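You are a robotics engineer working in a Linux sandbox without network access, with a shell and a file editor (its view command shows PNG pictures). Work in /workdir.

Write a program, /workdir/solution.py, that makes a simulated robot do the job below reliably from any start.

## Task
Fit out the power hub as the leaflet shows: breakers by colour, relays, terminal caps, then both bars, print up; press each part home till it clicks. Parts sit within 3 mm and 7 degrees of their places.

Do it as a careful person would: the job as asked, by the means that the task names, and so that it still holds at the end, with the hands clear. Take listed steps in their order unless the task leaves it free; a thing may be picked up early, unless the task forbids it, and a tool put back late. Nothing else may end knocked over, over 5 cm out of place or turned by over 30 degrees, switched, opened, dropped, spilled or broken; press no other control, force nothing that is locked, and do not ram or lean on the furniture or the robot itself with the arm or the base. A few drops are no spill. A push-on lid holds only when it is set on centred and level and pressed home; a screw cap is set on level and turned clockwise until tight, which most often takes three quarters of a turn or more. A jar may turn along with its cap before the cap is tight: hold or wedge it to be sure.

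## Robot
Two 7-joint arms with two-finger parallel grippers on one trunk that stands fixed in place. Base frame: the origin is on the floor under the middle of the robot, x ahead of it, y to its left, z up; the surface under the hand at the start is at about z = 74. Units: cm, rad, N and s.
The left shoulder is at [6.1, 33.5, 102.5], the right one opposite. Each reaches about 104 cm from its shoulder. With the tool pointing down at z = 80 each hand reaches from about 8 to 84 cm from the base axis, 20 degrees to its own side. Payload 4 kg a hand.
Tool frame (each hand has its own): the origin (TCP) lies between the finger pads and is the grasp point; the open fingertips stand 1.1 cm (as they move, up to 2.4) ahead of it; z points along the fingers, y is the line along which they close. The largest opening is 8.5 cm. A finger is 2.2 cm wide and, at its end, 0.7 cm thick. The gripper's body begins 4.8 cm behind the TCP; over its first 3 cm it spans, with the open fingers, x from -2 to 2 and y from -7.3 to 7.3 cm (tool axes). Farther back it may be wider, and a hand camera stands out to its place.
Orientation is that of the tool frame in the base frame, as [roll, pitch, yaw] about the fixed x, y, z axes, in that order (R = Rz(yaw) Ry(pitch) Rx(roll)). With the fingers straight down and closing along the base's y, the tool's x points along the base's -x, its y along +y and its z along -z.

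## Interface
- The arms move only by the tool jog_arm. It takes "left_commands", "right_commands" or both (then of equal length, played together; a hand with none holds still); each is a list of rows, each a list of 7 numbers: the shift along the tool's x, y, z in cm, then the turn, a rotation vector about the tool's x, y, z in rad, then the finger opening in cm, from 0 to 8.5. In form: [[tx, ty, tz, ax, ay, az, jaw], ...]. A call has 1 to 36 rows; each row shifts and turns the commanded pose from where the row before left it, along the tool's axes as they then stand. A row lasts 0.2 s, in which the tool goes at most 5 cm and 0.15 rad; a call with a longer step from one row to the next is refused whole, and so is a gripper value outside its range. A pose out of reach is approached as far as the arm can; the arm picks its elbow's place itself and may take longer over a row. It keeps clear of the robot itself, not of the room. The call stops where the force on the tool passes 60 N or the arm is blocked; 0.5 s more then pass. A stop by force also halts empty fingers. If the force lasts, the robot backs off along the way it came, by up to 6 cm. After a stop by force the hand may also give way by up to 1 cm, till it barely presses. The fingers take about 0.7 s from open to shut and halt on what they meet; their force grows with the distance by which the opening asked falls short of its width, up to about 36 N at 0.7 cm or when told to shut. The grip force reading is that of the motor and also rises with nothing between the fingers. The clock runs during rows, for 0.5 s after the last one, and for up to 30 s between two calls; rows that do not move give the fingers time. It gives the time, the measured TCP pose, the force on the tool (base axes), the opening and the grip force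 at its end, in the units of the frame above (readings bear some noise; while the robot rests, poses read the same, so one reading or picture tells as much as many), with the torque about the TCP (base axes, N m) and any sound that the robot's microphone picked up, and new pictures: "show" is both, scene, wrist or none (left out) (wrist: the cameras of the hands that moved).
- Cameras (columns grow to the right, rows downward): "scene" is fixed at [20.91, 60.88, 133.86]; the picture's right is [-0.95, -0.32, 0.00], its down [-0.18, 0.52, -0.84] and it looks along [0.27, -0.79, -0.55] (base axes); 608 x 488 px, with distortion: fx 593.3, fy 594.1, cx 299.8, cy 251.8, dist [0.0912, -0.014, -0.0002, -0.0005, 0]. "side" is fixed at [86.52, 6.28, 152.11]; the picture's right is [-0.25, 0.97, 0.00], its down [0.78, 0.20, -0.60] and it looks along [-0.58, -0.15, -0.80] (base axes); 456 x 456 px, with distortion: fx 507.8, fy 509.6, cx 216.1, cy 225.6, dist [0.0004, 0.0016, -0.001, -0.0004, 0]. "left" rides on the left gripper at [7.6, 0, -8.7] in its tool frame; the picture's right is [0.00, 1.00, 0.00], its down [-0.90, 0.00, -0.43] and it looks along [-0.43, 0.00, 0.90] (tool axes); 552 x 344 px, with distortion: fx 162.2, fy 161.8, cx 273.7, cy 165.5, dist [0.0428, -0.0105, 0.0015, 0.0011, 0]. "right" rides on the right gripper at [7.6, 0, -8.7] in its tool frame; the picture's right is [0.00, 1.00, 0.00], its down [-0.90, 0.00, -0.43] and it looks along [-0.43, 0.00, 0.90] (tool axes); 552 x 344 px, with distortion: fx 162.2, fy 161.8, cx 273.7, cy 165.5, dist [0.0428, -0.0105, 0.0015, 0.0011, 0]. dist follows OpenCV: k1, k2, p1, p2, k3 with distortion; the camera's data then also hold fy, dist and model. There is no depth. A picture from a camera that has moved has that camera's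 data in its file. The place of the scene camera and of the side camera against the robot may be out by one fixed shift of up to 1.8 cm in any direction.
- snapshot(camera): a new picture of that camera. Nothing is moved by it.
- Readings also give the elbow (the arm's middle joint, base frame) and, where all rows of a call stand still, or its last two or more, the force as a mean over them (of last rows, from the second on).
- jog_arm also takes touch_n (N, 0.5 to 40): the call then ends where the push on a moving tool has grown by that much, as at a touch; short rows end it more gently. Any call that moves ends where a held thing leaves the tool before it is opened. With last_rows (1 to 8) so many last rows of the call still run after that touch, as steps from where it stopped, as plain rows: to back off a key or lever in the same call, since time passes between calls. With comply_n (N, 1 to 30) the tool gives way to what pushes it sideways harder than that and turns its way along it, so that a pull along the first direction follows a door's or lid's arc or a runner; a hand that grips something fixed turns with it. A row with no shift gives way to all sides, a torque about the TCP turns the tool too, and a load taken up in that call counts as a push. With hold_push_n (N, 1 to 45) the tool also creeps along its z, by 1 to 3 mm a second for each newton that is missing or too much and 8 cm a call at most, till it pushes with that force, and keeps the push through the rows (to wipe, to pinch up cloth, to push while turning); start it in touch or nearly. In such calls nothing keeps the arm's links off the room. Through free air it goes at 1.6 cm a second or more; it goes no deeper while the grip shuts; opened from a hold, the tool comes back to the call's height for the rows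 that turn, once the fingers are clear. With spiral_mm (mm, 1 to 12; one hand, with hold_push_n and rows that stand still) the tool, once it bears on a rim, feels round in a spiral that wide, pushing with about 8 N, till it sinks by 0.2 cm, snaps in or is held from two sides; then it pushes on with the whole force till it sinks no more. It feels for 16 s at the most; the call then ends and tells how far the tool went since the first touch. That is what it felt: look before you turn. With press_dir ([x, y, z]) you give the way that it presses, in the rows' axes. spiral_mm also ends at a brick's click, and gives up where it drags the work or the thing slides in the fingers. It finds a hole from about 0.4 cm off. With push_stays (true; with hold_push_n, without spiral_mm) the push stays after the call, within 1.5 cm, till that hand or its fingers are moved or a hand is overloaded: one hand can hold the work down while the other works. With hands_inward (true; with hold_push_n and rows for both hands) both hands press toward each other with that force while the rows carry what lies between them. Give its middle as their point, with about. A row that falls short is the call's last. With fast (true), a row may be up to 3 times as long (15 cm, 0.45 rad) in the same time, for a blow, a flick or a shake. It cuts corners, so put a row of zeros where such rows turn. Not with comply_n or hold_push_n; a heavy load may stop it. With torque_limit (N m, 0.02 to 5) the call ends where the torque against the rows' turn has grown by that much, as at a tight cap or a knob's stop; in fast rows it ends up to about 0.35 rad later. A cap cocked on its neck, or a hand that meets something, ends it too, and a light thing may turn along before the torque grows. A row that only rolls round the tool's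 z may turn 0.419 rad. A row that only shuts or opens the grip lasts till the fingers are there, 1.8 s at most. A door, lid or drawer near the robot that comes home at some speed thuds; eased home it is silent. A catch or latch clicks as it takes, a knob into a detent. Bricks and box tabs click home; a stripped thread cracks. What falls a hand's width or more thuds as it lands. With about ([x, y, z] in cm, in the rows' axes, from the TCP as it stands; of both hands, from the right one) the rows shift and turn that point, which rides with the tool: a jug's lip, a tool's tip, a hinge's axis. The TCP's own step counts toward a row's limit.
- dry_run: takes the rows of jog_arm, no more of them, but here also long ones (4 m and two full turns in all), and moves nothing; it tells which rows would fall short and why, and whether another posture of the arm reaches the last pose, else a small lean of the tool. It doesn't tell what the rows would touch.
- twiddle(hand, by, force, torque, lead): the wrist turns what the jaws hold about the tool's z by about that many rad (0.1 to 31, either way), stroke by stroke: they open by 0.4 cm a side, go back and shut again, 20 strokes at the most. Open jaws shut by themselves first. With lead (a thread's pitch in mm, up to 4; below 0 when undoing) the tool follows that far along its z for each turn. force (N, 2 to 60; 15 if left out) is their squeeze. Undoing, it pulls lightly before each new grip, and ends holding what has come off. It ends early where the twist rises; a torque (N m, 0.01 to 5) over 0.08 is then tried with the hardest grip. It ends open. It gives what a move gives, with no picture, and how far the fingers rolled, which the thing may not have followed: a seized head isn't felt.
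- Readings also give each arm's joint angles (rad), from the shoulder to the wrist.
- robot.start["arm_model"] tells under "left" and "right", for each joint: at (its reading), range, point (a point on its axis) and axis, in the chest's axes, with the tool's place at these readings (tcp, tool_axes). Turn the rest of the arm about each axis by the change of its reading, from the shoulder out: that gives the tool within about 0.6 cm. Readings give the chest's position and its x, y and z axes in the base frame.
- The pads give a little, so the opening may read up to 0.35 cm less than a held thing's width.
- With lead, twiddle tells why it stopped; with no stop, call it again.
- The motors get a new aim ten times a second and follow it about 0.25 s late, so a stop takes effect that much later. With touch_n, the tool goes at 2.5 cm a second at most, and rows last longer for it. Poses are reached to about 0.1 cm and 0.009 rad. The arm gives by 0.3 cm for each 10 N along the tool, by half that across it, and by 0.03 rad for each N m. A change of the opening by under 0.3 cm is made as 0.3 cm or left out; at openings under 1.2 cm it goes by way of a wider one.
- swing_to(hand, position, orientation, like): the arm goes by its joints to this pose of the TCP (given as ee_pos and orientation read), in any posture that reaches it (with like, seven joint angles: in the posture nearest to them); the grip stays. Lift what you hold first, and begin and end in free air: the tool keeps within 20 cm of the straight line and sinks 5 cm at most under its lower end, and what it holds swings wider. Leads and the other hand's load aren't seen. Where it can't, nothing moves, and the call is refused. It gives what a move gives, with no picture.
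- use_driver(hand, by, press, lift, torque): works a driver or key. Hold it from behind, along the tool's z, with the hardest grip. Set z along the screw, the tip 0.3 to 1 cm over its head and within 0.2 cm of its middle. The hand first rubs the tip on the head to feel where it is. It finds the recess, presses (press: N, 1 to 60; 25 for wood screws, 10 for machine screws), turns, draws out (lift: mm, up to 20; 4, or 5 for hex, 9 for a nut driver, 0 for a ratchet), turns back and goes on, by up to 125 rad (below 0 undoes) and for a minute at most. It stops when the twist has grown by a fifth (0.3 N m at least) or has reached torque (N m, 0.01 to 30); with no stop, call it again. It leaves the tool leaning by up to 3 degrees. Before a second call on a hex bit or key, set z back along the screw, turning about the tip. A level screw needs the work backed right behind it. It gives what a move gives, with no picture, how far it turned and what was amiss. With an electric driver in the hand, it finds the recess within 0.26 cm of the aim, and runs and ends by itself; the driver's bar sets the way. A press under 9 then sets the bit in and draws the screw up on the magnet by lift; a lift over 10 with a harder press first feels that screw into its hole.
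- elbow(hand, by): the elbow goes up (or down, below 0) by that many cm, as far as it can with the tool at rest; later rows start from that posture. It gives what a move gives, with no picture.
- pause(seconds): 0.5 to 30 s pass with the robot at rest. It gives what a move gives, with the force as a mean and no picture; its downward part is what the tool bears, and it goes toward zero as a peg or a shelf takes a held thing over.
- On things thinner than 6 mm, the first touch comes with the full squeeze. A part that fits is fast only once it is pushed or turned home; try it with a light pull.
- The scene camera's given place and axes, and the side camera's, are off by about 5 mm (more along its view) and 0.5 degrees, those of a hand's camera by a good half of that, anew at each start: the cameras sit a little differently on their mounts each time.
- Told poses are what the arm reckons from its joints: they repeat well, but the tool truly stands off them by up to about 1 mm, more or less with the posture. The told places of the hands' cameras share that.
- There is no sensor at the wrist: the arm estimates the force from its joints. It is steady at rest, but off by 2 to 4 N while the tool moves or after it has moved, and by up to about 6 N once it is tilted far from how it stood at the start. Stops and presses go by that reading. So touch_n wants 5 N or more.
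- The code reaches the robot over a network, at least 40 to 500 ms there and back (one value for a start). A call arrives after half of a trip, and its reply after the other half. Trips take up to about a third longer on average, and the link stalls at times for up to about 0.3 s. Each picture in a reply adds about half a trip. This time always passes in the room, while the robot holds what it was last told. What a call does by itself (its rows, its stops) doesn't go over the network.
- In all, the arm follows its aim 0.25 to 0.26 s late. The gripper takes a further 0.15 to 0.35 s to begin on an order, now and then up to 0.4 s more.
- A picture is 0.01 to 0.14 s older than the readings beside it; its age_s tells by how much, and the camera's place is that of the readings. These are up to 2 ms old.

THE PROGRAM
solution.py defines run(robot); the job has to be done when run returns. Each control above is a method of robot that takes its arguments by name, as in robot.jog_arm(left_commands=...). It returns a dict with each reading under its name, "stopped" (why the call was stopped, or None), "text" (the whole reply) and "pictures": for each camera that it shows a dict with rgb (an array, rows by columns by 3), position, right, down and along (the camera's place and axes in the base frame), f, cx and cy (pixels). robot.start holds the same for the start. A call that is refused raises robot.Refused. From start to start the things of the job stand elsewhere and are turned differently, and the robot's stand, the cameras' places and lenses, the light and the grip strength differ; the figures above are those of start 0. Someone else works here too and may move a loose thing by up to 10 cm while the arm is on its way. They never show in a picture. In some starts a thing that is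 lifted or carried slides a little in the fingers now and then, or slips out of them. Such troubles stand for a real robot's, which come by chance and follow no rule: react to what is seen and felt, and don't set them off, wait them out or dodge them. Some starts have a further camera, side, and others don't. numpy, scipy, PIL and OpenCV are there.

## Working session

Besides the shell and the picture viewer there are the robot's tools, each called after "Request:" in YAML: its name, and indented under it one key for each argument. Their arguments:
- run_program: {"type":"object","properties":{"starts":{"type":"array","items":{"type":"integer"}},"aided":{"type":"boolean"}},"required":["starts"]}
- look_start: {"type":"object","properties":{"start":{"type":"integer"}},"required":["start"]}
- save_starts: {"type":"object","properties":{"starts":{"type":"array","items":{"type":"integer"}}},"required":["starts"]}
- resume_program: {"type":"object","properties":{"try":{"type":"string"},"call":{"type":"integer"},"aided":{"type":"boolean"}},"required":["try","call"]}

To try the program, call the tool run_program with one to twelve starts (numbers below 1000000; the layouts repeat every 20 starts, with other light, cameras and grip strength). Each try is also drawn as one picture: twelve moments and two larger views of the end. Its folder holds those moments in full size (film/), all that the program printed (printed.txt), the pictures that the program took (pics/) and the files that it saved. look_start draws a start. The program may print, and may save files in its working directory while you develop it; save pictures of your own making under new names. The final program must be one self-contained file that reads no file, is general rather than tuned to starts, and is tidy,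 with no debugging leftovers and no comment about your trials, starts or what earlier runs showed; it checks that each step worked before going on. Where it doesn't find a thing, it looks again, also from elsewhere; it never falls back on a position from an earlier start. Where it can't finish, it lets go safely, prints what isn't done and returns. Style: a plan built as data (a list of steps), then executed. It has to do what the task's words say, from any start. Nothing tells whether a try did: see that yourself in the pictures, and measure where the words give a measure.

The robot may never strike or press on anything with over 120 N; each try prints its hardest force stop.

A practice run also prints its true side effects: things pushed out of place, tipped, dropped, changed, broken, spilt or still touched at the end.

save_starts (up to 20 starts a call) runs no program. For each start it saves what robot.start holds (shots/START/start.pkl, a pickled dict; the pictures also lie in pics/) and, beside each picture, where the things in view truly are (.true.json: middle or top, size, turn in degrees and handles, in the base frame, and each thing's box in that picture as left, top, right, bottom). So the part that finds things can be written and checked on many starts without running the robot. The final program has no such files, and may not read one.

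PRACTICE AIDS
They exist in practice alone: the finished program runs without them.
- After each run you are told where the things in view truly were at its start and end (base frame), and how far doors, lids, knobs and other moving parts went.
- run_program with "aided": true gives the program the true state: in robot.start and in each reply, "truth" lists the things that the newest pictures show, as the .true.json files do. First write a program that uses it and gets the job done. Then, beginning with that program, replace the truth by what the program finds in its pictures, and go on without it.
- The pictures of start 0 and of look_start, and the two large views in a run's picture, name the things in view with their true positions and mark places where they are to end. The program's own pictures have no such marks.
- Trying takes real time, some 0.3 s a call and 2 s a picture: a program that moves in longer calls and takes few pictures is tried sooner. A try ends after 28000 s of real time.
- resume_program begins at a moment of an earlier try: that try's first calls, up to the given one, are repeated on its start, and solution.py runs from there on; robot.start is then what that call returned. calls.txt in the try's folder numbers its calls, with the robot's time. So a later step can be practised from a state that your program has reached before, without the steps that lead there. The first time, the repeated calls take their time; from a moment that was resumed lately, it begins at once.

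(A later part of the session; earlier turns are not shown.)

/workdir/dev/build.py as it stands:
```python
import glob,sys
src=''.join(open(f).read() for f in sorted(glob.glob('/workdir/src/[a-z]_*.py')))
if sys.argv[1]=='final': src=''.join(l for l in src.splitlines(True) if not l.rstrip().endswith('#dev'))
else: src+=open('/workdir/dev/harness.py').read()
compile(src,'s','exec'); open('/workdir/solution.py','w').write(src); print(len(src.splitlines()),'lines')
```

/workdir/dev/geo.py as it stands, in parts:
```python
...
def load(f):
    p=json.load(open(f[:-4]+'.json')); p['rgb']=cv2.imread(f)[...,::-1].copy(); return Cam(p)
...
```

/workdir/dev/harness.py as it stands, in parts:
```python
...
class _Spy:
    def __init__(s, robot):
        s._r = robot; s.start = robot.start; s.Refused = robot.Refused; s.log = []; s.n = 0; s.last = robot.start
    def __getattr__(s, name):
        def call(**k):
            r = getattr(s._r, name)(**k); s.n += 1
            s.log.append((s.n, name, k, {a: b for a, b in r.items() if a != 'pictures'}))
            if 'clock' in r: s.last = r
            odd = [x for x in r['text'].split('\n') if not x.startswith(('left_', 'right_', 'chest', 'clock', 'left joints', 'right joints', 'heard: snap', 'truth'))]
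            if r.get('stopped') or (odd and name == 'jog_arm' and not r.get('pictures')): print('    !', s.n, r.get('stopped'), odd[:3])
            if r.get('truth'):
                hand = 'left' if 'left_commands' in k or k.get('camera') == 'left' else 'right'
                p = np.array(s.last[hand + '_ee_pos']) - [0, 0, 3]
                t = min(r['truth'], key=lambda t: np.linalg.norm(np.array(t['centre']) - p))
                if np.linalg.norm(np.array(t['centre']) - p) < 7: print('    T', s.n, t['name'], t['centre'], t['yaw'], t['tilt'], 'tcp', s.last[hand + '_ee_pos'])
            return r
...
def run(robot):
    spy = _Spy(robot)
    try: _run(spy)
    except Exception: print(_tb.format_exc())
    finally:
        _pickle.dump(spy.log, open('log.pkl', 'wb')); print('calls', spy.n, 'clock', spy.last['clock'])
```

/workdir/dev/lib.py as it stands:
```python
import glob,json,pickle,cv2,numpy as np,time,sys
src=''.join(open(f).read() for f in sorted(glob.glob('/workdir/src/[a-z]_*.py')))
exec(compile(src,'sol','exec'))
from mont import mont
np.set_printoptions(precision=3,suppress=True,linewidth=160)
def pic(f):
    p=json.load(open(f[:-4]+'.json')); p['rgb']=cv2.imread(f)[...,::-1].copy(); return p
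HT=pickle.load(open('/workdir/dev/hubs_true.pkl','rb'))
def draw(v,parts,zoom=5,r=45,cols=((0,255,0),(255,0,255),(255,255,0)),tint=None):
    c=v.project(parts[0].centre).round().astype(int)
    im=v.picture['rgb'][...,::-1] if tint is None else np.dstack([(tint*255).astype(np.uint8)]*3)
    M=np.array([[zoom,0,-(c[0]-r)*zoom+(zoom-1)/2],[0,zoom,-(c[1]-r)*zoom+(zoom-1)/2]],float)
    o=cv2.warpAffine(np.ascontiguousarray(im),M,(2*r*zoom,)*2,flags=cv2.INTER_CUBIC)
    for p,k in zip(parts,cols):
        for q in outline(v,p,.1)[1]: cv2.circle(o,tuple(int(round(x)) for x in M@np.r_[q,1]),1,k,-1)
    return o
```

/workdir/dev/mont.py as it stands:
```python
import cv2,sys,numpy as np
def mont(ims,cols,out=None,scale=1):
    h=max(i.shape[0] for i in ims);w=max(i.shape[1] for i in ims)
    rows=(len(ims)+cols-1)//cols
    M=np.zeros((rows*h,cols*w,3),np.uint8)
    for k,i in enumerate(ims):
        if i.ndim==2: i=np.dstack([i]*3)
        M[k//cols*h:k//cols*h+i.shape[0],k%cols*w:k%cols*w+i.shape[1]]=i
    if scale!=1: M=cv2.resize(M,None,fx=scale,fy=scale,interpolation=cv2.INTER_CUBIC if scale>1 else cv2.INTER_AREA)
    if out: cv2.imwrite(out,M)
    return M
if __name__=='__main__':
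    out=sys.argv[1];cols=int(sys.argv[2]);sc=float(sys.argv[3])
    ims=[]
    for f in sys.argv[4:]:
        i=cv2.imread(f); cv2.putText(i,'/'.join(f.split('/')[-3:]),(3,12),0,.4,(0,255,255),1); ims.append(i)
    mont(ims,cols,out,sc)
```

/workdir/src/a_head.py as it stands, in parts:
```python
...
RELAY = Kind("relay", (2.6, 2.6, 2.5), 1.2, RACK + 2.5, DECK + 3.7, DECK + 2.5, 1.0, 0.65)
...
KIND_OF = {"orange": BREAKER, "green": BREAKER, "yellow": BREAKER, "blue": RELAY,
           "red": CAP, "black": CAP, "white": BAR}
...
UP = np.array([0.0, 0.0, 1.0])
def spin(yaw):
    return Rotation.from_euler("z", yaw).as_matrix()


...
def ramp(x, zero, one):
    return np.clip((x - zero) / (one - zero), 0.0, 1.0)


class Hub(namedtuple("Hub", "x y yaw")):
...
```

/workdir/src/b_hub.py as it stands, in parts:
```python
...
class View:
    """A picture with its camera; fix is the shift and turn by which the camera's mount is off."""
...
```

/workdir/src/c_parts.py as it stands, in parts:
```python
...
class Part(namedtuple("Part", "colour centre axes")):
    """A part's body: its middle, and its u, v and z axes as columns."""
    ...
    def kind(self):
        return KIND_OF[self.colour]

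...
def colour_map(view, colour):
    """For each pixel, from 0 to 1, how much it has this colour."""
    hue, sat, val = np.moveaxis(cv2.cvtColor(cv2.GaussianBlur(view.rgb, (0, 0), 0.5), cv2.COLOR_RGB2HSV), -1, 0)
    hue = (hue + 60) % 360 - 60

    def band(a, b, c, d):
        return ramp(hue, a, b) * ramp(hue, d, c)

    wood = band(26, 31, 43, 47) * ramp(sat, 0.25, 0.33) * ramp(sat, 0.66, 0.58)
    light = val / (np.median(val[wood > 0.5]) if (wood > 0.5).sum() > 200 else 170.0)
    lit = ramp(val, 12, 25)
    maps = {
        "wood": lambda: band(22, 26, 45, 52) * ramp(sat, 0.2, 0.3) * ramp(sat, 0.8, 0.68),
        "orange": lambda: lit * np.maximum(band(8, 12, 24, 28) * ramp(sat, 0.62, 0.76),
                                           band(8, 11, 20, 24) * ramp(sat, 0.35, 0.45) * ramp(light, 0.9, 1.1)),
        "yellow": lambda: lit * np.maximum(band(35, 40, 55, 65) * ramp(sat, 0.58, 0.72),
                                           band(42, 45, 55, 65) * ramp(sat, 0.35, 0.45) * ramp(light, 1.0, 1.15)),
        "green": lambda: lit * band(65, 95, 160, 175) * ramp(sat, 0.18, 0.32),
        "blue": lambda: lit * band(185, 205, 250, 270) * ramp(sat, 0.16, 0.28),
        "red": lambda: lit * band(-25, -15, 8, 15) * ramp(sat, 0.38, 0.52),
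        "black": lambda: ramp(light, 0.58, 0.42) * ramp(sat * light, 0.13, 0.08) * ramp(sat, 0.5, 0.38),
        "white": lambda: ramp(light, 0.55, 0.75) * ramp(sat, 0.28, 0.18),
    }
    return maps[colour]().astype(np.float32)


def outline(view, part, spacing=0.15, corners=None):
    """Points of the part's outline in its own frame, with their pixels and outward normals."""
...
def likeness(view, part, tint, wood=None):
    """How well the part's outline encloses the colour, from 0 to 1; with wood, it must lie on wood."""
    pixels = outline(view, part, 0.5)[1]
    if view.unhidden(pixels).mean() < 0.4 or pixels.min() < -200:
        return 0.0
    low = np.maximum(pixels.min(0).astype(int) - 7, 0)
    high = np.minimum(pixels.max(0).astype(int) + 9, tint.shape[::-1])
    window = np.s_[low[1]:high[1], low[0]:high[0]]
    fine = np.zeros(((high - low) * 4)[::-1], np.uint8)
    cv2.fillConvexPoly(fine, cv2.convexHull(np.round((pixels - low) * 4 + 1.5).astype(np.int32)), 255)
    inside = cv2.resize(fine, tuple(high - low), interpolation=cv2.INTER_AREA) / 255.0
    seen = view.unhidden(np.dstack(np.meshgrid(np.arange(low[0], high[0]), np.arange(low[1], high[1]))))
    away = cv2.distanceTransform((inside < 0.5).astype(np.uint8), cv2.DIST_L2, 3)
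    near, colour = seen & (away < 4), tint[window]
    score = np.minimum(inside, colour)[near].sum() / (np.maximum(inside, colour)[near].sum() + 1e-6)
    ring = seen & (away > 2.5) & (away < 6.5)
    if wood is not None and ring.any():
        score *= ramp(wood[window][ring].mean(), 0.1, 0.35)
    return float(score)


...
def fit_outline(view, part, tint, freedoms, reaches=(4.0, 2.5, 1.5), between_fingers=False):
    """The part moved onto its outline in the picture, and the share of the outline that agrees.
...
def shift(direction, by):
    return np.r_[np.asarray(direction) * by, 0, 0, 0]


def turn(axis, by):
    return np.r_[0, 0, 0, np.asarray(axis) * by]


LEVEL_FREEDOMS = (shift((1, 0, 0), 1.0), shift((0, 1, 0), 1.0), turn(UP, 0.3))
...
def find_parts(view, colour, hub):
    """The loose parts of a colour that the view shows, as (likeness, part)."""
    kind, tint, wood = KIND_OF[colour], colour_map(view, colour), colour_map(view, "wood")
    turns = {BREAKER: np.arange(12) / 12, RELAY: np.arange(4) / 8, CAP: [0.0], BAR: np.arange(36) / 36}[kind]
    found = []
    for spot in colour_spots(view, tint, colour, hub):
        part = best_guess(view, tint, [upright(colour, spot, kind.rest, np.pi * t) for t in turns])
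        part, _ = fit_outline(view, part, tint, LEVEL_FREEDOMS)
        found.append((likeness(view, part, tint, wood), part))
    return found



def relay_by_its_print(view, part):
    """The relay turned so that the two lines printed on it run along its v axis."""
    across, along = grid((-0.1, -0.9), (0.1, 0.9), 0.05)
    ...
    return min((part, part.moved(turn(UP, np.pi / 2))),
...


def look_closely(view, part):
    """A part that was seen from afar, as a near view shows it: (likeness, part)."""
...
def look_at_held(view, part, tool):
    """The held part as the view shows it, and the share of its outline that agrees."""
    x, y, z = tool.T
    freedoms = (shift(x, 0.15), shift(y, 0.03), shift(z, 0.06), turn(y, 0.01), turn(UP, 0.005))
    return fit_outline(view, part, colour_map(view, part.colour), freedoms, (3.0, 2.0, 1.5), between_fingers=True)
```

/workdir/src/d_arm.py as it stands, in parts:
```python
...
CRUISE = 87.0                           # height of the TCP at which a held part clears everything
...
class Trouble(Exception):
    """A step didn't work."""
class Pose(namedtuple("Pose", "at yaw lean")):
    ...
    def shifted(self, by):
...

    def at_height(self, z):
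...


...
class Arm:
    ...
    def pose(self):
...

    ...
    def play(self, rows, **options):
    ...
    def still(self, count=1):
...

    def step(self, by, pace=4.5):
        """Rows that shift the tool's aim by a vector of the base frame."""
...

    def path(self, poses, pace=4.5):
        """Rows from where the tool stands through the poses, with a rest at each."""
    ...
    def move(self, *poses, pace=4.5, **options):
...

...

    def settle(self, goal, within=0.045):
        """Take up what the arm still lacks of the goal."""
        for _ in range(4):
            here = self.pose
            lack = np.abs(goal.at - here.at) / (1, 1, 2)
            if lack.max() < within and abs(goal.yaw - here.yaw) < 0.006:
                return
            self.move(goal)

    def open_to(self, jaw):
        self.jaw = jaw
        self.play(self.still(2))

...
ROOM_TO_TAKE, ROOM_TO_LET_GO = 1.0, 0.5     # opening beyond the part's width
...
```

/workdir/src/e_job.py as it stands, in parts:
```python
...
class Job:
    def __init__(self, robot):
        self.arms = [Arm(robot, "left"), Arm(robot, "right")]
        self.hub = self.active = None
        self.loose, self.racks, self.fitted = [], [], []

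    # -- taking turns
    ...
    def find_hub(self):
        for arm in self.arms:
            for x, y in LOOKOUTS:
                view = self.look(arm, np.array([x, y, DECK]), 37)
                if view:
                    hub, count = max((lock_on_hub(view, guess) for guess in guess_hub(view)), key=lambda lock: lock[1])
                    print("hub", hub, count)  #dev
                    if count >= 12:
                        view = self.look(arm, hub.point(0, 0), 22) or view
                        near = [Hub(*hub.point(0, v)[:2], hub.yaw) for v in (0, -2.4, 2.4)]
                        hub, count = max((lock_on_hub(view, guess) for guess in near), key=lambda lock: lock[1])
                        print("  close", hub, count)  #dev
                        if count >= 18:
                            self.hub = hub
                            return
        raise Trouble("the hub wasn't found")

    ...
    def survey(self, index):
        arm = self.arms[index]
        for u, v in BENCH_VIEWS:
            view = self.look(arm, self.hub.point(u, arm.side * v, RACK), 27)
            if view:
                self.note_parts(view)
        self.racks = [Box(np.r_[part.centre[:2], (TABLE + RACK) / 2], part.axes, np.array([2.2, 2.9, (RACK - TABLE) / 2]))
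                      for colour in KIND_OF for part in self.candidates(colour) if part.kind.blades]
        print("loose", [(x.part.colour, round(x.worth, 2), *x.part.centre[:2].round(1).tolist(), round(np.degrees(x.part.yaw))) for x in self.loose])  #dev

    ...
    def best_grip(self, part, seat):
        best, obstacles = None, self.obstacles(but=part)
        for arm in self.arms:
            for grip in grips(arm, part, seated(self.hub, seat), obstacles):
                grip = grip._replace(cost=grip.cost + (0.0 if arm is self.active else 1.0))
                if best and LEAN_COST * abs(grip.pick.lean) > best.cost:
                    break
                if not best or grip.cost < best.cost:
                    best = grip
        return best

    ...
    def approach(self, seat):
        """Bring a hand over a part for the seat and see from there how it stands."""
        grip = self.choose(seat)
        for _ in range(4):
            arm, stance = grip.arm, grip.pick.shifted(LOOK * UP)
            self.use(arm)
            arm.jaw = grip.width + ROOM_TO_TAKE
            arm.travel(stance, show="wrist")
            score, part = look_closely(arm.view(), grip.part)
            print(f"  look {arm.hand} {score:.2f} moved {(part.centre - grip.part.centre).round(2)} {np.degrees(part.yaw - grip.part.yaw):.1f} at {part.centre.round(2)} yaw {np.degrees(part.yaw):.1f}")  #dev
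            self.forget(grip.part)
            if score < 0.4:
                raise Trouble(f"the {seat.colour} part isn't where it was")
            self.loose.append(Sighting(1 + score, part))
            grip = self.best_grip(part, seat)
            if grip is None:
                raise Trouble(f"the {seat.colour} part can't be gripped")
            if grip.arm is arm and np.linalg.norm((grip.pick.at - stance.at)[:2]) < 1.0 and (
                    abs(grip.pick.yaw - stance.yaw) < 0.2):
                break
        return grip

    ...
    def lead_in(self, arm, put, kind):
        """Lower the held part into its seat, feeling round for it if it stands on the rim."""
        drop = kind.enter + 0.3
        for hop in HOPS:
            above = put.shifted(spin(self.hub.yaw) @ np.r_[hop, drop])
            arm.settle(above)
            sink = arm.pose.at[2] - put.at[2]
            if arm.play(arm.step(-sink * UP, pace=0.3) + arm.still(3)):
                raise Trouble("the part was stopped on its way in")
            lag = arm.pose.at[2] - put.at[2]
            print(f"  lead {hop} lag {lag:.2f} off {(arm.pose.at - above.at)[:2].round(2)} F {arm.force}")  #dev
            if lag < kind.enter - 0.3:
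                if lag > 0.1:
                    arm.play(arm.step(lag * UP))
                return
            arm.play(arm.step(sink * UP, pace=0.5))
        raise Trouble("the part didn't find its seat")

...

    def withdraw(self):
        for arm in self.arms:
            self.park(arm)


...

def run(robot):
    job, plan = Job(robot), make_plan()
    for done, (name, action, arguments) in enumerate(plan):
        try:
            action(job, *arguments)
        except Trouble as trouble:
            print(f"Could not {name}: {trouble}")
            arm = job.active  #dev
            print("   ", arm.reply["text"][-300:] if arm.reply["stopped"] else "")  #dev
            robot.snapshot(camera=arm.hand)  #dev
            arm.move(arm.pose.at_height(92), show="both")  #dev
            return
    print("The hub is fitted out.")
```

```bash
cd /workdir/dev; cat > t7.py <<'E'
from lib import *
L=pickle.load(open(sys.argv[1]+'/log.pkl','rb'))
prev=None;D=[]
for n,name,k,r in L:
    if name!='jog_arm': continue
    h='left' if 'left_commands' in k else 'right'
    if prev is not None:
        rows=np.array(k[h+'_commands']); R=Rotation.from_euler('xyz',prev[h+'_orientation']).as_matrix()
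        c=R@rows[:,:3].sum(0); d=np.array(r[h+'_ee_pos'])-prev[h+'_ee_pos']
        if np.abs(rows[:,3:6]).sum()<.05 and np.abs(c[:2]).max()<.5 and abs(r[h+'_contact_force'][2])<5 and abs(prev[h+'_contact_force'][2])<5: D.append((n,len(rows),*c,*d))
    prev=r
D=np.array(D)
for row in D[:45]: print(row[:2].astype(int),row[2:5].round(2),row[5:].round(2))
E
python3 t7.py ../runs/009_start0; ls ../runs/009_start0 ../runs/009_start0/pics | head -20; python3 -c "
import pickle
L=pickle.load(open('../runs/009_start0/log.pkl','rb'));print(L[21][3]['text'])"
```

```text
[18  2] [-0.37 -0.11 -1.82] [-0.38 -0.17 -1.83]
[19  6] [ 0.01  0.06 -2.49] [ 0.05  0.08 -2.51]
[20  2] [0. 0. 0.] [0.   0.   0.01]
[21  4] [0. 0. 2.] [ 0.   -0.04  2.06]
[23  2] [ 0.06  0.06 -0.65] [ 0.11  0.14 -0.65]
[24  2] [-0.05 -0.08  0.  ] [-0.08 -0.15 -0.01]
[25  2] [0.03 0.07 0.01] [0.08 0.15 0.  ]
[26  2] [-0.05 -0.08  0.01] [-0.09 -0.19  0.  ]
[27  7] [ 0.   -0.   -0.94] [ 0.06  0.07 -0.81]
[28  1] [-0.    0.    0.13] [ 0.   -0.01  0.01]
[29  5] [-0.  -0.   1.8] [-0.04  0.06  1.88]
[30  2] [-0.03 -0.03 -0.05] [-0.02 -0.02 -0.04]
[35  2] [ 0.11 -0.07 -2.04] [ 0.   -0.12 -2.09]
[36  6] [ 0.1   0.05 -2.45] [ 0.1   0.06 -2.42]
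[37  2] [0. 0. 0.] [ 0.09 -0.01 -0.01]
[38  4] [-0.01 -0.    2.  ] [-0.03  0.05  2.03]
[40  2] [-0.02  0.14 -0.7 ] [ 0.    0.19 -0.76]
[41  2] [-0.02 -0.05  0.06] [0.   0.   0.11]
[42  2] [-0.02 -0.05 -0.05] [-0.07 -0.15  0.03]
[43  2] [ 0.05  0.1  -0.08] [ 0.07  0.16 -0.13]
[44  6] [-0.   0.  -0.9] [ 0.01  0.   -0.9 ]
[45  5] [0.  0.  1.8] [ 0.   -0.03  1.78]
[46  2] [-0.09 -0.05  0.2 ] [-0.12 -0.05  0.2 ]
[51  2] [-0.14 -0.07 -1.98] [-0.09 -0.07 -1.93]
[52  6] [-0.06 -0.   -2.55] [-0.14  0.02 -2.61]
[53  2] [ 0.09 -0.02  0.06] [ 0.13 -0.08  0.09]
[54  2] [0. 0. 0.] [0.   0.   0.02]
[55  4] [-0.  0.  2.] [0.05 0.01 1.96]
[57  2] [ 0.32  0.03 -0.52] [ 0.34  0.05 -0.46]
[58  7] [ 0.   -0.   -1.01] [-0.01 -0.05 -0.99]
[59  5] [ 0.  -0.   1.8] [0.05 0.05 1.77]
[60  2] [-0.23 -0.05  0.11] [-0.25 -0.05  0.15]
[65  2] [-0.12  0.06 -2.02] [-0.11  0.06 -2.01]
[66  6] [-0.02 -0.   -2.51] [ 0.02 -0.04 -2.46]
[67  2] [0. 0. 0.] [ 0.   -0.01  0.01]
[68  4] [-0.  0.  2.] [0.02 0.03 2.  ]
[70  2] [ 0.19  0.02 -0.49] [ 0.28  0.01 -0.55]
[71  2] [-0.09  0.01  0.06] [-0.09 -0.04  0.12]
[72  2] [-0.    0.05 -0.06] [-0.05  0.11 -0.1 ]
[73  2] [ 0.05 -0.06  0.04] [ 0.07 -0.02  0.05]
[74  7] [ 0.    0.   -0.96] [ 0.06 -0.07 -0.96]
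[75  5] [-0.   0.   1.8] [-0.05  0.04  1.85]
[76  2] [-0.16 -0.02  0.05] [-0.17 -0.02  0.04]
[81  6] [-0.06  0.01 -2.55] [-0.08  0.05 -2.53]
[82  2] [0. 0. 0.] [0.01 0.   0.01]
../runs/009_start0:
calls.txt
film
film.png
log.pkl
pics
printed.txt
solution.py

../runs/009_start0/pics:
000_left.json
000_left.png
000_right.json
000_right.png
000_scene.json
000_scene.png
000_side.json
000_side.png
002_left.json
002_left.png
clock: 65.4
left_ee_pos: [35.93, 37.89, 104.02]
left_orientation: [3.141, 0.005, -2.642]
left_contact_force: [-1.7, 0.2, -0.6]
left_ft_torque: [-0.05, -0.22, -0.04]
left_finger_gap: 8.51
left_gripper_force: 0.1
left_joint angles: [-0.396, 0.012, -0.232, 1.869, 0.003, 1.257, 2.805]
left_elbow: [6.09, 33.71, 144.61]
right_ee_pos: [49.37, -5.04, 83.03]
right_orientation: [-3.141, -0.002, 3.14]
right_contact_force: [0.9, 0.2, 1.0]
right_ft_torque: [-0.03, 0.12, 0.05]
right_finger_gap: 0.89
right_gripper_force: 36.2
right_joint angles: [0.084, 0.92, -0.901, 1.534, 0.784, 1.08, 1.965]
right_elbow: [39.1, -30.99, 128.41]
right joints allow a turn about the tool's z of: [6.283, -1.222]
chest position: [0.01, -0.01, 102.49]
chest axes: [[1.0, 0.0, 0.0], [0.0, 1.0, 0.0], [0.0, 0.0, 1.0]]
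```

```bash
cd /workdir/dev; cat >> lib.py <<'E'
COL={'relay':'blue','retaining bar':'white'}
col=lambda t:COL.get(t['name'],t['name'].split()[0])
class Run:
    def __init__(s,d):
        import re,os
        s.d=d; s.L={n:(name,k,r) for n,name,k,r in pickle.load(open(d+'/log.pkl','rb'))}
        s.start=int(re.search(r'start(\d+)',d).group(1)); s.hub0=Hub(*HT[s.start%20],0); s.cal={}
        s.pics={int(os.path.basename(f).split('_')[0]):f for f in sorted(glob.glob(d+'/pics/*.png')) if 'left' in f or 'right' in f}; s.pics.pop(0,None)
        txt=open(d+'/printed.txt').read()
        for h in('left','right'):
            m=re.search(r'cal %s \[(.*?)\] \[(.*?)\] \[(.*?)\]'%h,txt,re.S)
            if m: f,hb,w=[np.array(g.split(),float) for g in m.groups()]; s.cal[h]=(f,w,Hub(*hb))
    def hand(s,n): return 'left' if 'left' in s.pics[n] else 'right'
    def view(s,n): return View(pic(s.pics[n]),*s.cal.get(s.hand(n),(np.zeros(6),np.ones(3)))[:2])
    def reply(s,n):
        while 'clock' not in s.L[n][2]: n-=1
        return s.L[n][2]
    def tool(s,n):
        r=s.reply(n);h=s.hand(n); return np.array(r[h+'_ee_pos']),Rotation.from_euler('xyz',r[h+'_orientation']).as_matrix()
    def holding(s,n): return s.reply(n)[s.hand(n)+'_gripper_force']>15 and s.reply(n)[s.hand(n)+'_finger_gap']>.5
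    def near(s,n,drop=3):
        p=s.tool(n)[0]-[0,0,drop]; t=min(s.L[n][2]['truth'],key=lambda t:np.linalg.norm(np.array(t['centre'])-p)); return t,np.linalg.norm(np.array(t['centre'])-p)
    def part(s,n,t):
        c=col(t); off=np.r_[np.array(s.cal[s.hand(n)][2][:2])-s.hub0[:2],0]
        return Part(c,np.array(t['centre'])+off+[0,0,KIND_OF[c].blades/2],spin(np.radians(t['yaw'])+np.pi/2))
E
cat > t8.py <<'E'
from lib import *
R=Run(sys.argv[1]); ims=[]
for n in R.pics:
    if R.holding(n) or n>185:
        v=R.view(n); t,d=R.near(n,3 if R.holding(n) else 7); p0=R.part(n,t); ax=R.tool(n)[1]
        p,a=look_at_held(v,p0,ax) if R.holding(n) else look_closely(v,p0)[::-1]
        print(n,p0.colour,round(a,2),((p.centre-p0.centre)@ax).round(2))
        ims+=[draw(v,[p0,p],3,36),draw(v,[p0,p],3,36,tint=colour_map(v,p0.colour))]
mont(ims,8,'../v/a.png')
E
python3 t8.py ../runs/009_start0
```

```text
21 orange 0.3 [-0.03  0.01 -0.01]
23 orange 0.08 [-0.05 -0.01  0.02]
24 orange 0.0 [0. 0. 0.]
67 yellow 0.0 [0. 0. 0.]
74 yellow 0.14 [ 0.05 -0.05 -0.03]
84 green 0.03 [-0.   -0.04  0.05]
102 yellow 0.0 [0. 0. 0.]
127 green 0.22 [0.22 0.   0.02]
142 orange 0.09 [-0.15  0.02  0.02]
158 yellow 0.15 [-0.    0.01  0.03]
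189 blue 0.57 [-0.02  0.05  0.  ]Traceback (most recent call last):
  File "/workdir/dev/t8.py", line 4, in <module>
    if R.holding(n) or n>185:
       ~~~~~~~~~^^^
  File "/workdir/dev/lib.py", line 36, in holding
    def holding(s,n): return s.reply(n)[s.hand(n)+'_gripper_force']>15 and s.reply(n)[s.hand(n)+'_finger_gap']>.5
                             ~~~~~~~^^^
  File "/workdir/dev/lib.py", line 32, in reply
    while 'clock' not in s.L[n][2]: n-=1
                         ~~~^^^
KeyError: 200
```

View /workdir/v/a.png

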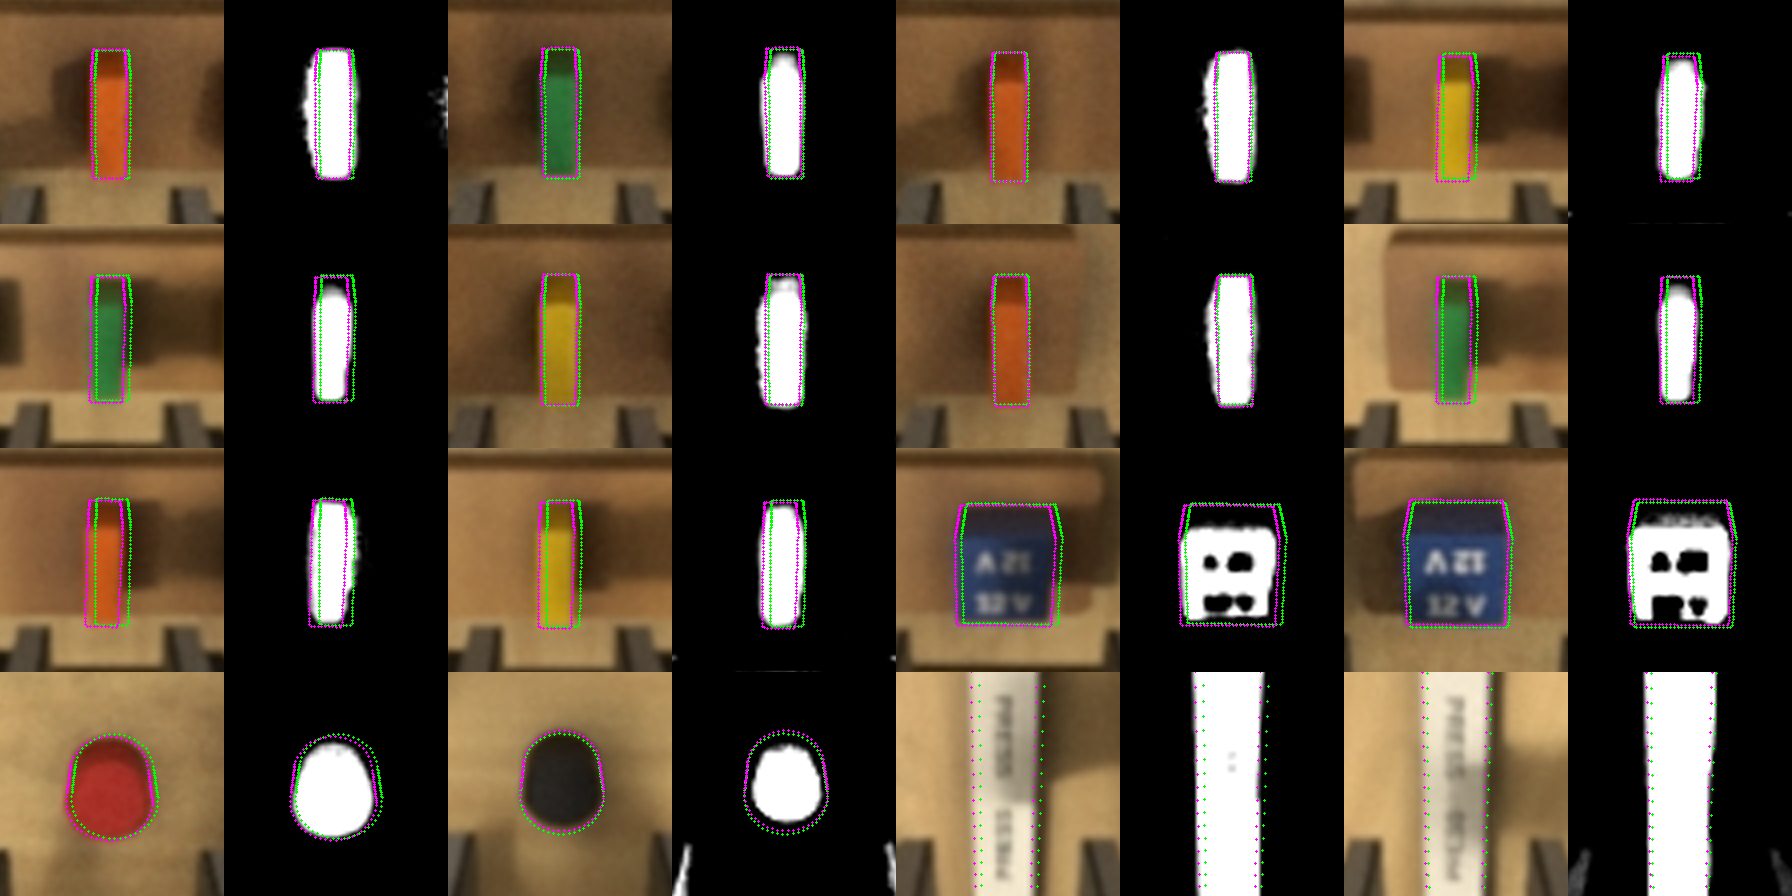

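```bash
cd /workdir/runs/009_start0; head -30 calls.txt | cut -c1-150; wc -l calls.txt; ls pics/*.png | xargs -n1 basename | tr '\n' ' '; cat pics/002_left.json; python3 -c "
import pickle
L=pickle.load(open('log.pkl','rb'));print([(n,k.get('show'),name) for n,name,k,r in L if k.get('show') or name=='snapshot'])"
```

```text
1 1.8 s jog_arm
2 3.7 s jog_arm
3 6.3 s jog_arm
4 8.2 s jog_arm
5 10.9 s jog_arm
6 13.3 s jog_arm
7 17.0 s jog_arm
8 23.9 s jog_arm
9 26.3 s jog_arm
10 29.4 s jog_arm
11 32.7 s jog_arm
12 35.3 s jog_arm
13 37.8 s jog_arm
14 41.4 s jog_arm
15 48.0 s jog_arm
16 50.2 s jog_arm
17 55.3 s jog_arm
18 56.6 s jog_arm
19 58.4 s jog_arm
20 59.8 s jog_arm
21 61.2 s jog_arm
22 65.4 s jog_arm
23 66.5 s jog_arm
24 67.5 s jog_arm
25 68.5 s jog_arm
26 69.5 s jog_arm
27 71.5 s jog_arm
28 72.3 s jog_arm
29 74.4 s jog_arm
30 76.1 s jog_arm
192 calls.txt
000_left.png 000_right.png 000_scene.png 000_side.png 002_left.png 003_left.png 005_left.png 006_left.png 007_left.png 009_left.png 010_left.png 012_left.png 015_right.png 016_right.png 018_right.png 019_right.png 021_right.png 023_right.png 024_right.png 031_right.png 046_right.png 053_right.png 067_right.png 074_right.png 084_right.png 090_right.png 102_right.png 108_right.png 119_right.png 127_right.png 136_right.png 142_right.png 151_right.png 158_right.png 169_right.png 175_right.png 184_right.png 189_right.png 200_left.png 202_left.png 208_left.png 226_right.png 227_right.png 228_right.png 229_right.png 230_right.png 230_scene.png {"position": [51.38, -0.11, 113.77], "right": [-0.0024, 1.0, 0.0013], "down": [0.9029, 0.0016, 0.4298], "along": [0.4298, 0.0022, -0.9029], "f": 162.2, "cx": 273.7, "cy": 165.5, "fy": 161.8, "dist": [0.0428, -0.0105, 0.0015, 0.0011, 0], "model": "radial", "age_s": 0.106}[(2, 'wrist', 'jog_arm'),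 (3, 'wrist', 'jog_arm'), (4, 'wrist', 'jog_arm'), (5, 'wrist', 'jog_arm'), (6, 'wrist', 'jog_arm'), (7, 'wrist', 'jog_arm'), (8, 'wrist', 'jog_arm'), (9, 'wrist', 'jog_arm'), (11, 'wrist', 'jog_arm'), (12, 'wrist', 'jog_arm'), (13, 'wrist', 'jog_arm'), (14, 'wrist', 'jog_arm'), (15, 'wrist', 'jog_arm'), (16, 'wrist', 'jog_arm'), (17, 'wrist', 'jog_arm'), (22, 'wrist', 'jog_arm'), (34, 'wrist', 'jog_arm'), (39, 'wrist', 'jog_arm'), (50, 'wrist', 'jog_arm'), (56, 'wrist', 'jog_arm'), (64, 'wrist', 'jog_arm'), (69, 'wrist', 'jog_arm'), (79, 'wrist', 'jog_arm'), (84, 'wrist', 'jog_arm'), (93, 'wrist', 'jog_arm'), (100, 'wrist', 'jog_arm'), (108, 'wrist', 'jog_arm'), (113, 'wrist', 'jog_arm'), (121, 'wrist', 'jog_arm'), (127, 'wrist', 'jog_arm'), (137, 'wrist', 'jog_arm'), (142, 'wrist', 'jog_arm'), (150, 'wrist', 'jog_arm'), (155, 'wrist', 'jog_arm'), (165, 'wrist', 'jog_arm'), (166, 'wrist', 'jog_arm'), (172, 'wrist', 'jog_arm'), (188, 'wrist', 'jog_arm'), (189, 'wrist', 'jog_arm'), (190, 'wrist', 'jog_arm'), (191, None, 'snapshot'), (192, 'both', 'jog_arm')]
```

```bash
cd /workdir/dev; python3 - <<'E'
s=open('lib.py').read()
s=s.replace("; s.pics.pop(0,None)","; s.pics.pop(0,None)\n        s.pics=dict(zip([n for n,(name,k,r) in s.L.items() if k.get('show') or name=='snapshot'],[s.pics[n] for n in sorted(s.pics)]))")
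open('lib.py','w').write(s)
E
sed -i 's/or n>185/or 185<n<191/' t8.py; python3 t8.py ../runs/009_start0
```

```text
22 orange 0.73 [-0.06 -0.02  0.09]
39 green 0.34 [ 0.03 -0.    0.04]
56 orange 0.67 [-0.08 -0.01  0.09]
69 yellow 0.84 [-0.    0.    0.09]
84 green 0.41 [-0.06  0.01  0.03]
100 yellow 0.84 [-0.12  0.04  0.05]
113 orange 0.67 [-0.03  0.04  0.11]
127 green 0.45 [-0.01  0.06  0.03]
142 orange 0.56 [-0.02  0.01  0.07]
155 yellow 0.75 [-0.02 -0.01  0.1 ]
172 blue 0.59 [-0.08 -0.02  0.16]
188 blue 0.58 [-0.09  0.07 -0.  ]
189 blue 0.72 [-0.1  -0.04 -0.  ]
190 blue 0.25 [-0.02 -0.03  0.  ]
```

View /workdir/v/a.png

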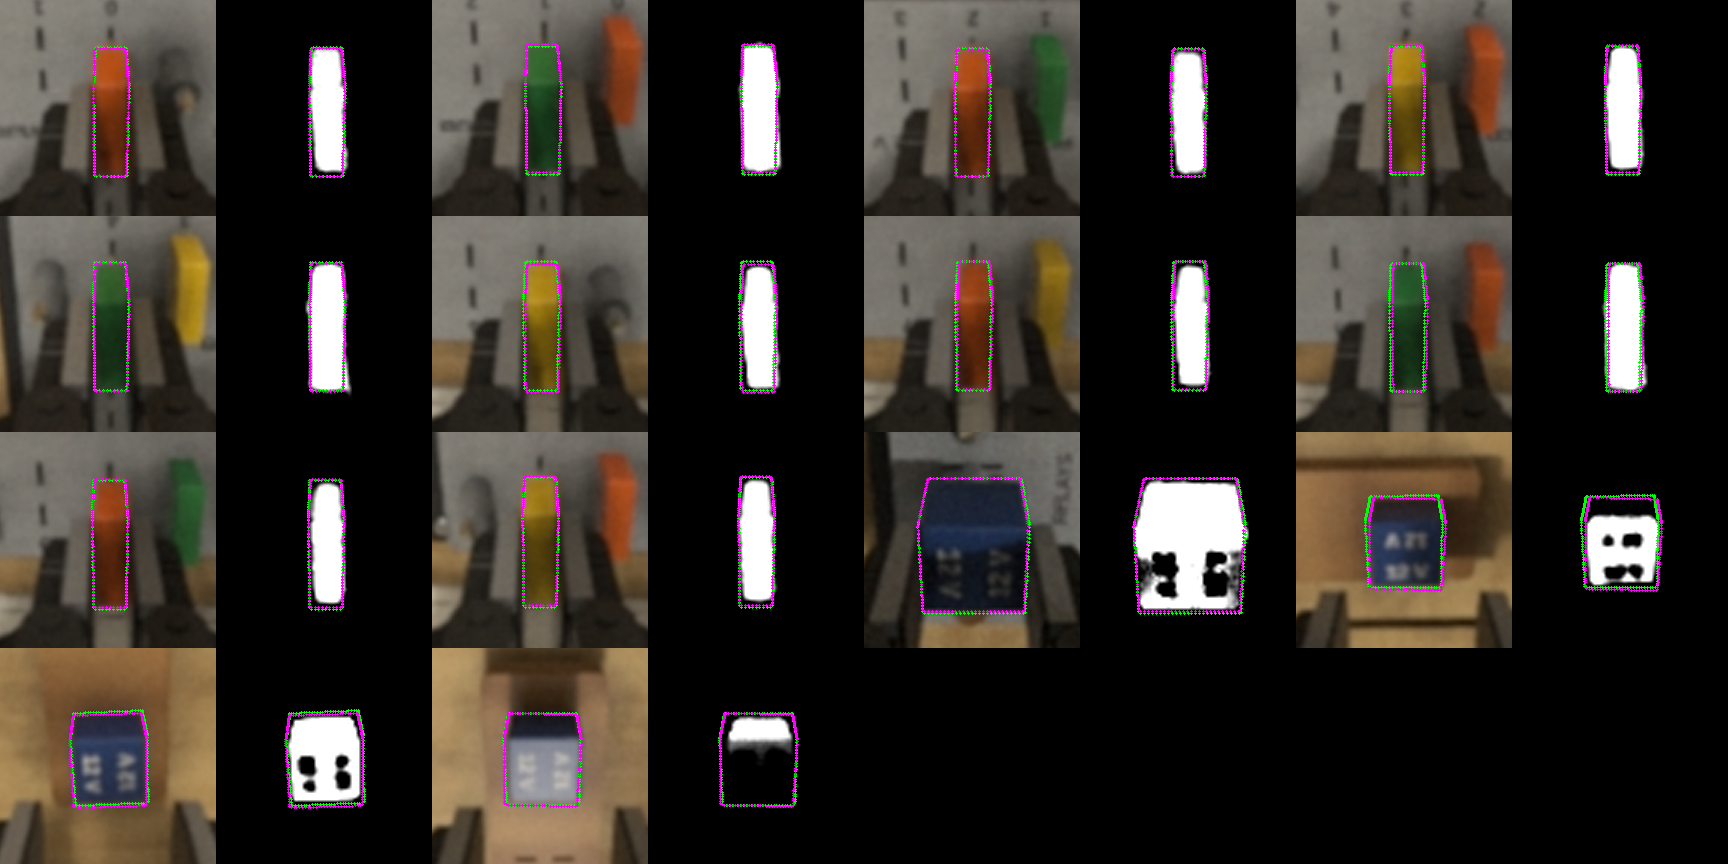

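```bash
cd /workdir; python3 - <<'E'
s=open('src/c_parts.py').read()
s=s.replace('''        "green": lambda: lit * band(65, 95, 160, 175) * ramp(sat, 0.18, 0.32),
        "blue": lambda: lit * band(185, 205, 250, 270) * ramp(sat, 0.16, 0.28),
        "red": lambda: lit * band(-25, -15, 8, 15) * ramp(sat, 0.38, 0.52),
''','''        "green": lambda: lit * band(65, 95, 160, 175) * ramp(sat + 0.12 * glare, 0.18, 0.32),
        "blue": lambda: lit * band(185, 205, 250, 270) * ramp(sat + 0.1 * glare, 0.16, 0.28),
        "red": lambda: lit * band(-25, -15, 8, 15) * ramp(sat + 0.2 * glare, 0.38, 0.52),
''').replace("    lit = ramp(val, 12, 25)\n","    lit, glare = ramp(val, 12, 25), ramp(light, 0.6, 0.9)\n")
s=s.replace("score *= ramp(wood[window][ring].mean(), 0.1, 0.35)","score *= ramp(wood[window][ring].mean(), *((0.1, 0.35) if part.kind.blades else (0.3, 0.7)))")
s=s.replace('''        part, _ = fit_outline(view, part, tint, LEVEL_FREEDOMS)
        found.append((likeness(view, part, tint, wood), part))''','''        part, _ = fit_outline(view, part, tint, LEVEL_FREEDOMS)
        found.append((likeness(view, part, tint, wood), relay_by_its_print(view, part) if kind is RELAY else part))''')
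s=s.replace("shift(z, 0.06), turn(y, 0.01)","shift(z, 0.015), turn(y, 0.01)")
open('src/c_parts.py','w').write(s)
s=open('src/d_arm.py').read()
a=s.index("    def settle("); b=s.index("    def open_to")
s=s[:a]+'''    def settle(self, goal, within=0.05):
        """Take up what the arm still lacks of the goal; it runs a little past each aim."""
        for _ in range(4):
            here = self.pose
            lack = goal.at - here.at
            if np.abs(lack / (1, 1, 2)).max() < within and abs(goal.yaw - here.yaw) < 0.006:
                return
            self.move(goal.shifted(-np.clip(0.55 * lack, -0.045, 0.045)))

'''+s[b:]
open('src/d_arm.py','w').write(s)
s=open('src/e_job.py').read()
s=s.replace("grip.cost + (0.0 if arm is self.active else 1.0))","grip.cost + (0.3 * abs(grip.pick.yaw - arm.yaw) if arm is self.active else 1.5))")
s=s.replace("if score < 0.4:","if score < 0.3:")
a=s.index("            lag = arm.pose.at[2] - put.at[2]\n"); b=s.index("        raise Trouble(\"the part didn't find its seat\")")
s=s[:a]+'''            print(f"  lead {hop} lag {arm.pose.at[2] - put.at[2]:.2f} off {(arm.pose.at - above.at)[:2].round(2)} F {arm.force}")  #dev
            beyond = 0.0 if arm.pose.at[2] - put.at[2] < 0.15 else 0.45
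            if beyond:
                arm.play(arm.step(-beyond * UP, pace=0.25) + arm.still(3))
                print(f"    more lag {arm.pose.at[2] - put.at[2]:.2f} off {(arm.pose.at - above.at)[:2].round(2)} F {arm.force}")  #dev
            lag = arm.pose.at[2] - put.at[2]
            if lag < 0.2:
                if beyond:
                    arm.play(arm.step((beyond + max(lag, 0)) * UP, pace=0.25))
                return
            arm.play(arm.step((sink + beyond) * UP, pace=0.5))
'''+s[b:]
s=s.replace('''    def withdraw(self):''','''    def recover(self):
        arm = self.active
        self.robot.snapshot(camera=arm.hand)  #dev
        if arm.jaw == 0 and arm.gap > 0.5:
            arm.move(arm.pose.at_height(92), show="both")  #dev
            return False
        arm.jaw = max(arm.gap + ROOM_TO_LET_GO, 1.5)
        arm.move(arm.pose.at_height(max(arm.pose.at[2], CRUISE)), show="both")
        self.loose = []
        for index in (0, 1) if arm is self.arms[0] else (1, 0):
            self.survey(index)
        return True

    def withdraw(self):''').replace("        self.hub = self.active = None\n","        self.hub = self.active = None\n        self.robot = robot  #dev\n")
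a=s.index("        try:\n            action(job")
s=s[:a]+'''        for attempt in range(3):
            try:
                action(job, *arguments)
                break
            except Trouble as trouble:
                print(f"Could not {name}: {trouble}")
                if attempt == 2 or not job.recover():
                    return
    print("The hub is fitted out.")
'''
s=s.replace('''[(x.part.colour, round(x.worth, 2), *x.part.centre[:2].round(1).tolist(), round(np.degrees(x.part.yaw))) for x in self.loose])''','''" ".join(f"{x.part.colour[:3]}:{x.worth:.2f}:{x.part.centre[0]:.1f},{x.part.centre[1]:.1f},{np.degrees(x.part.yaw):.0f}" for x in sorted(self.loose, key=lambda x: (x.part.colour, -x.worth))))''')
s=s.replace('print("hub", hub, count)','print("hub", np.round(hub, 2), count)').replace('print("  close", hub, count)','print("  close", np.round(hub, 2), count)')
open('src/e_job.py','w').write(s)
s=open('dev/harness.py').read()
a=s.index("            if r.get('truth'):"); b=s.index("            return r")
s=s[:a]+'''            if r.get('truth') and name == 'jog_arm':
                hand = 'left' if 'left_commands' in k else 'right'
                from scipy.spatial.transform import Rotation as _R
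                tcp = np.array(r[hand + '_ee_pos']); ax = _R.from_euler('xyz', r[hand + '_orientation']).as_matrix()
                p = tcp + 3 * ax[:, 2]
                t = min(r['truth'], key=lambda t: np.linalg.norm(np.array(t['centre']) - p))
                rel = (np.array(t['centre']) - tcp) @ ax
                if r[hand + '_gripper_force'] > 15 and r[hand + '_finger_gap'] > 0.5:
                    if s.rel is None: s.rel = (rel, t['tilt'])
                    elif np.abs(rel - s.rel[0]).max() > 0.2 or abs(t['tilt'] - s.rel[1]) > 2:
                        print('    SLID', s.n, t['name'], (rel - s.rel[0]).round(2), 'tilt', t['tilt'], 'yaw', t['yaw']); s.rel = (rel, t['tilt'])
                else: s.rel = None
                now = [(x['name'], np.array(x['centre']), x) for x in r['truth']]
                for nm, c, x in now:
                    if s.known and not any(nm == a and np.linalg.norm(c - b) < 0.5 for a, b in s.known) and np.linalg.norm(c - p) > 2.5 and np.linalg.norm(c - s.p) > 2.5:
                        print('    MOVED', s.n, nm, x['centre'], x['yaw'], 'tilt', x['tilt'], 'tcp', tcp)
                    s.known.append((nm, c)) if not any(nm == a and np.linalg.norm(c - b) < 0.5 for a, b in s.known) else 0
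                s.p = p
'''+s[b:]
s=s.replace("s.last = robot.start\n","s.last = robot.start; s.rel = None; s.p = np.zeros(3)\n        s.known = [(x['name'], np.array(x['centre'])) for x in robot.start.get('truth', [])]\n")
s=s.replace("print('calls', spy.n, 'clock', spy.last['clock'])","print('calls', spy.n, 'clock', spy.last['clock'])")
s=s.replace('''def run(robot):
    spy = _Spy(robot)''','''def run(robot):
    import sys
    spy = _Spy(robot); out = sys.stdout; sys.stdout = open('log.txt', 'w')''').replace("print('calls', spy.n, 'clock', spy.last['clock'])","""sys.stdout.close(); sys.stdout = out
        print(''.join(l[:160].rstrip() + '\\n' for l in open('log.txt') if l.startswith(('Could', 'The hub', 'Not', 'Trace')) or 'NO CLICK' in l or 'Error' in l)[-700:], 'calls', spy.n, 'clock', spy.last['clock'])""")
open('dev/harness.py','w').write(s)
s=open('dev/lib.py').read()
s=s.replace("txt=open(d+'/printed.txt').read()","txt=open(d+('/log.txt' if os.path.exists(d+'/log.txt') else '/printed.txt')).read()")
open('dev/lib.py','w').write(s)
E
python3 dev/build.py dev; cd dev; cat > t9.py <<'E'
from lib import *
R=Run(sys.argv[1]); ims=[]
for n in map(int,sys.argv[2:]):
    v=R.view(n); im=v.picture['rgb'][...,::-1].copy(); im=cv2.resize(im,None,fx=1.5,fy=1.5)
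    for c in KIND_OF:
        for sc,p in find_parts(v,c,R.cal[R.hand(n)][2]):
            if sc<.2: continue
            px=outline(v,p)[1]*1.5; cv2.polylines(im,[px.round().astype(np.int32)],True,(255,0,255),1); cv2.putText(im,f'{c[:3]}{sc:.2f}',tuple(px.max(0).astype(int)),0,.4,(255,255,255),1)
    ims.append(im[:330])
mont(ims,2,'../v/a.png')
E
python3 t9.py ../runs/009_start0 8 9 15 16
```

```text
1138 lines
```

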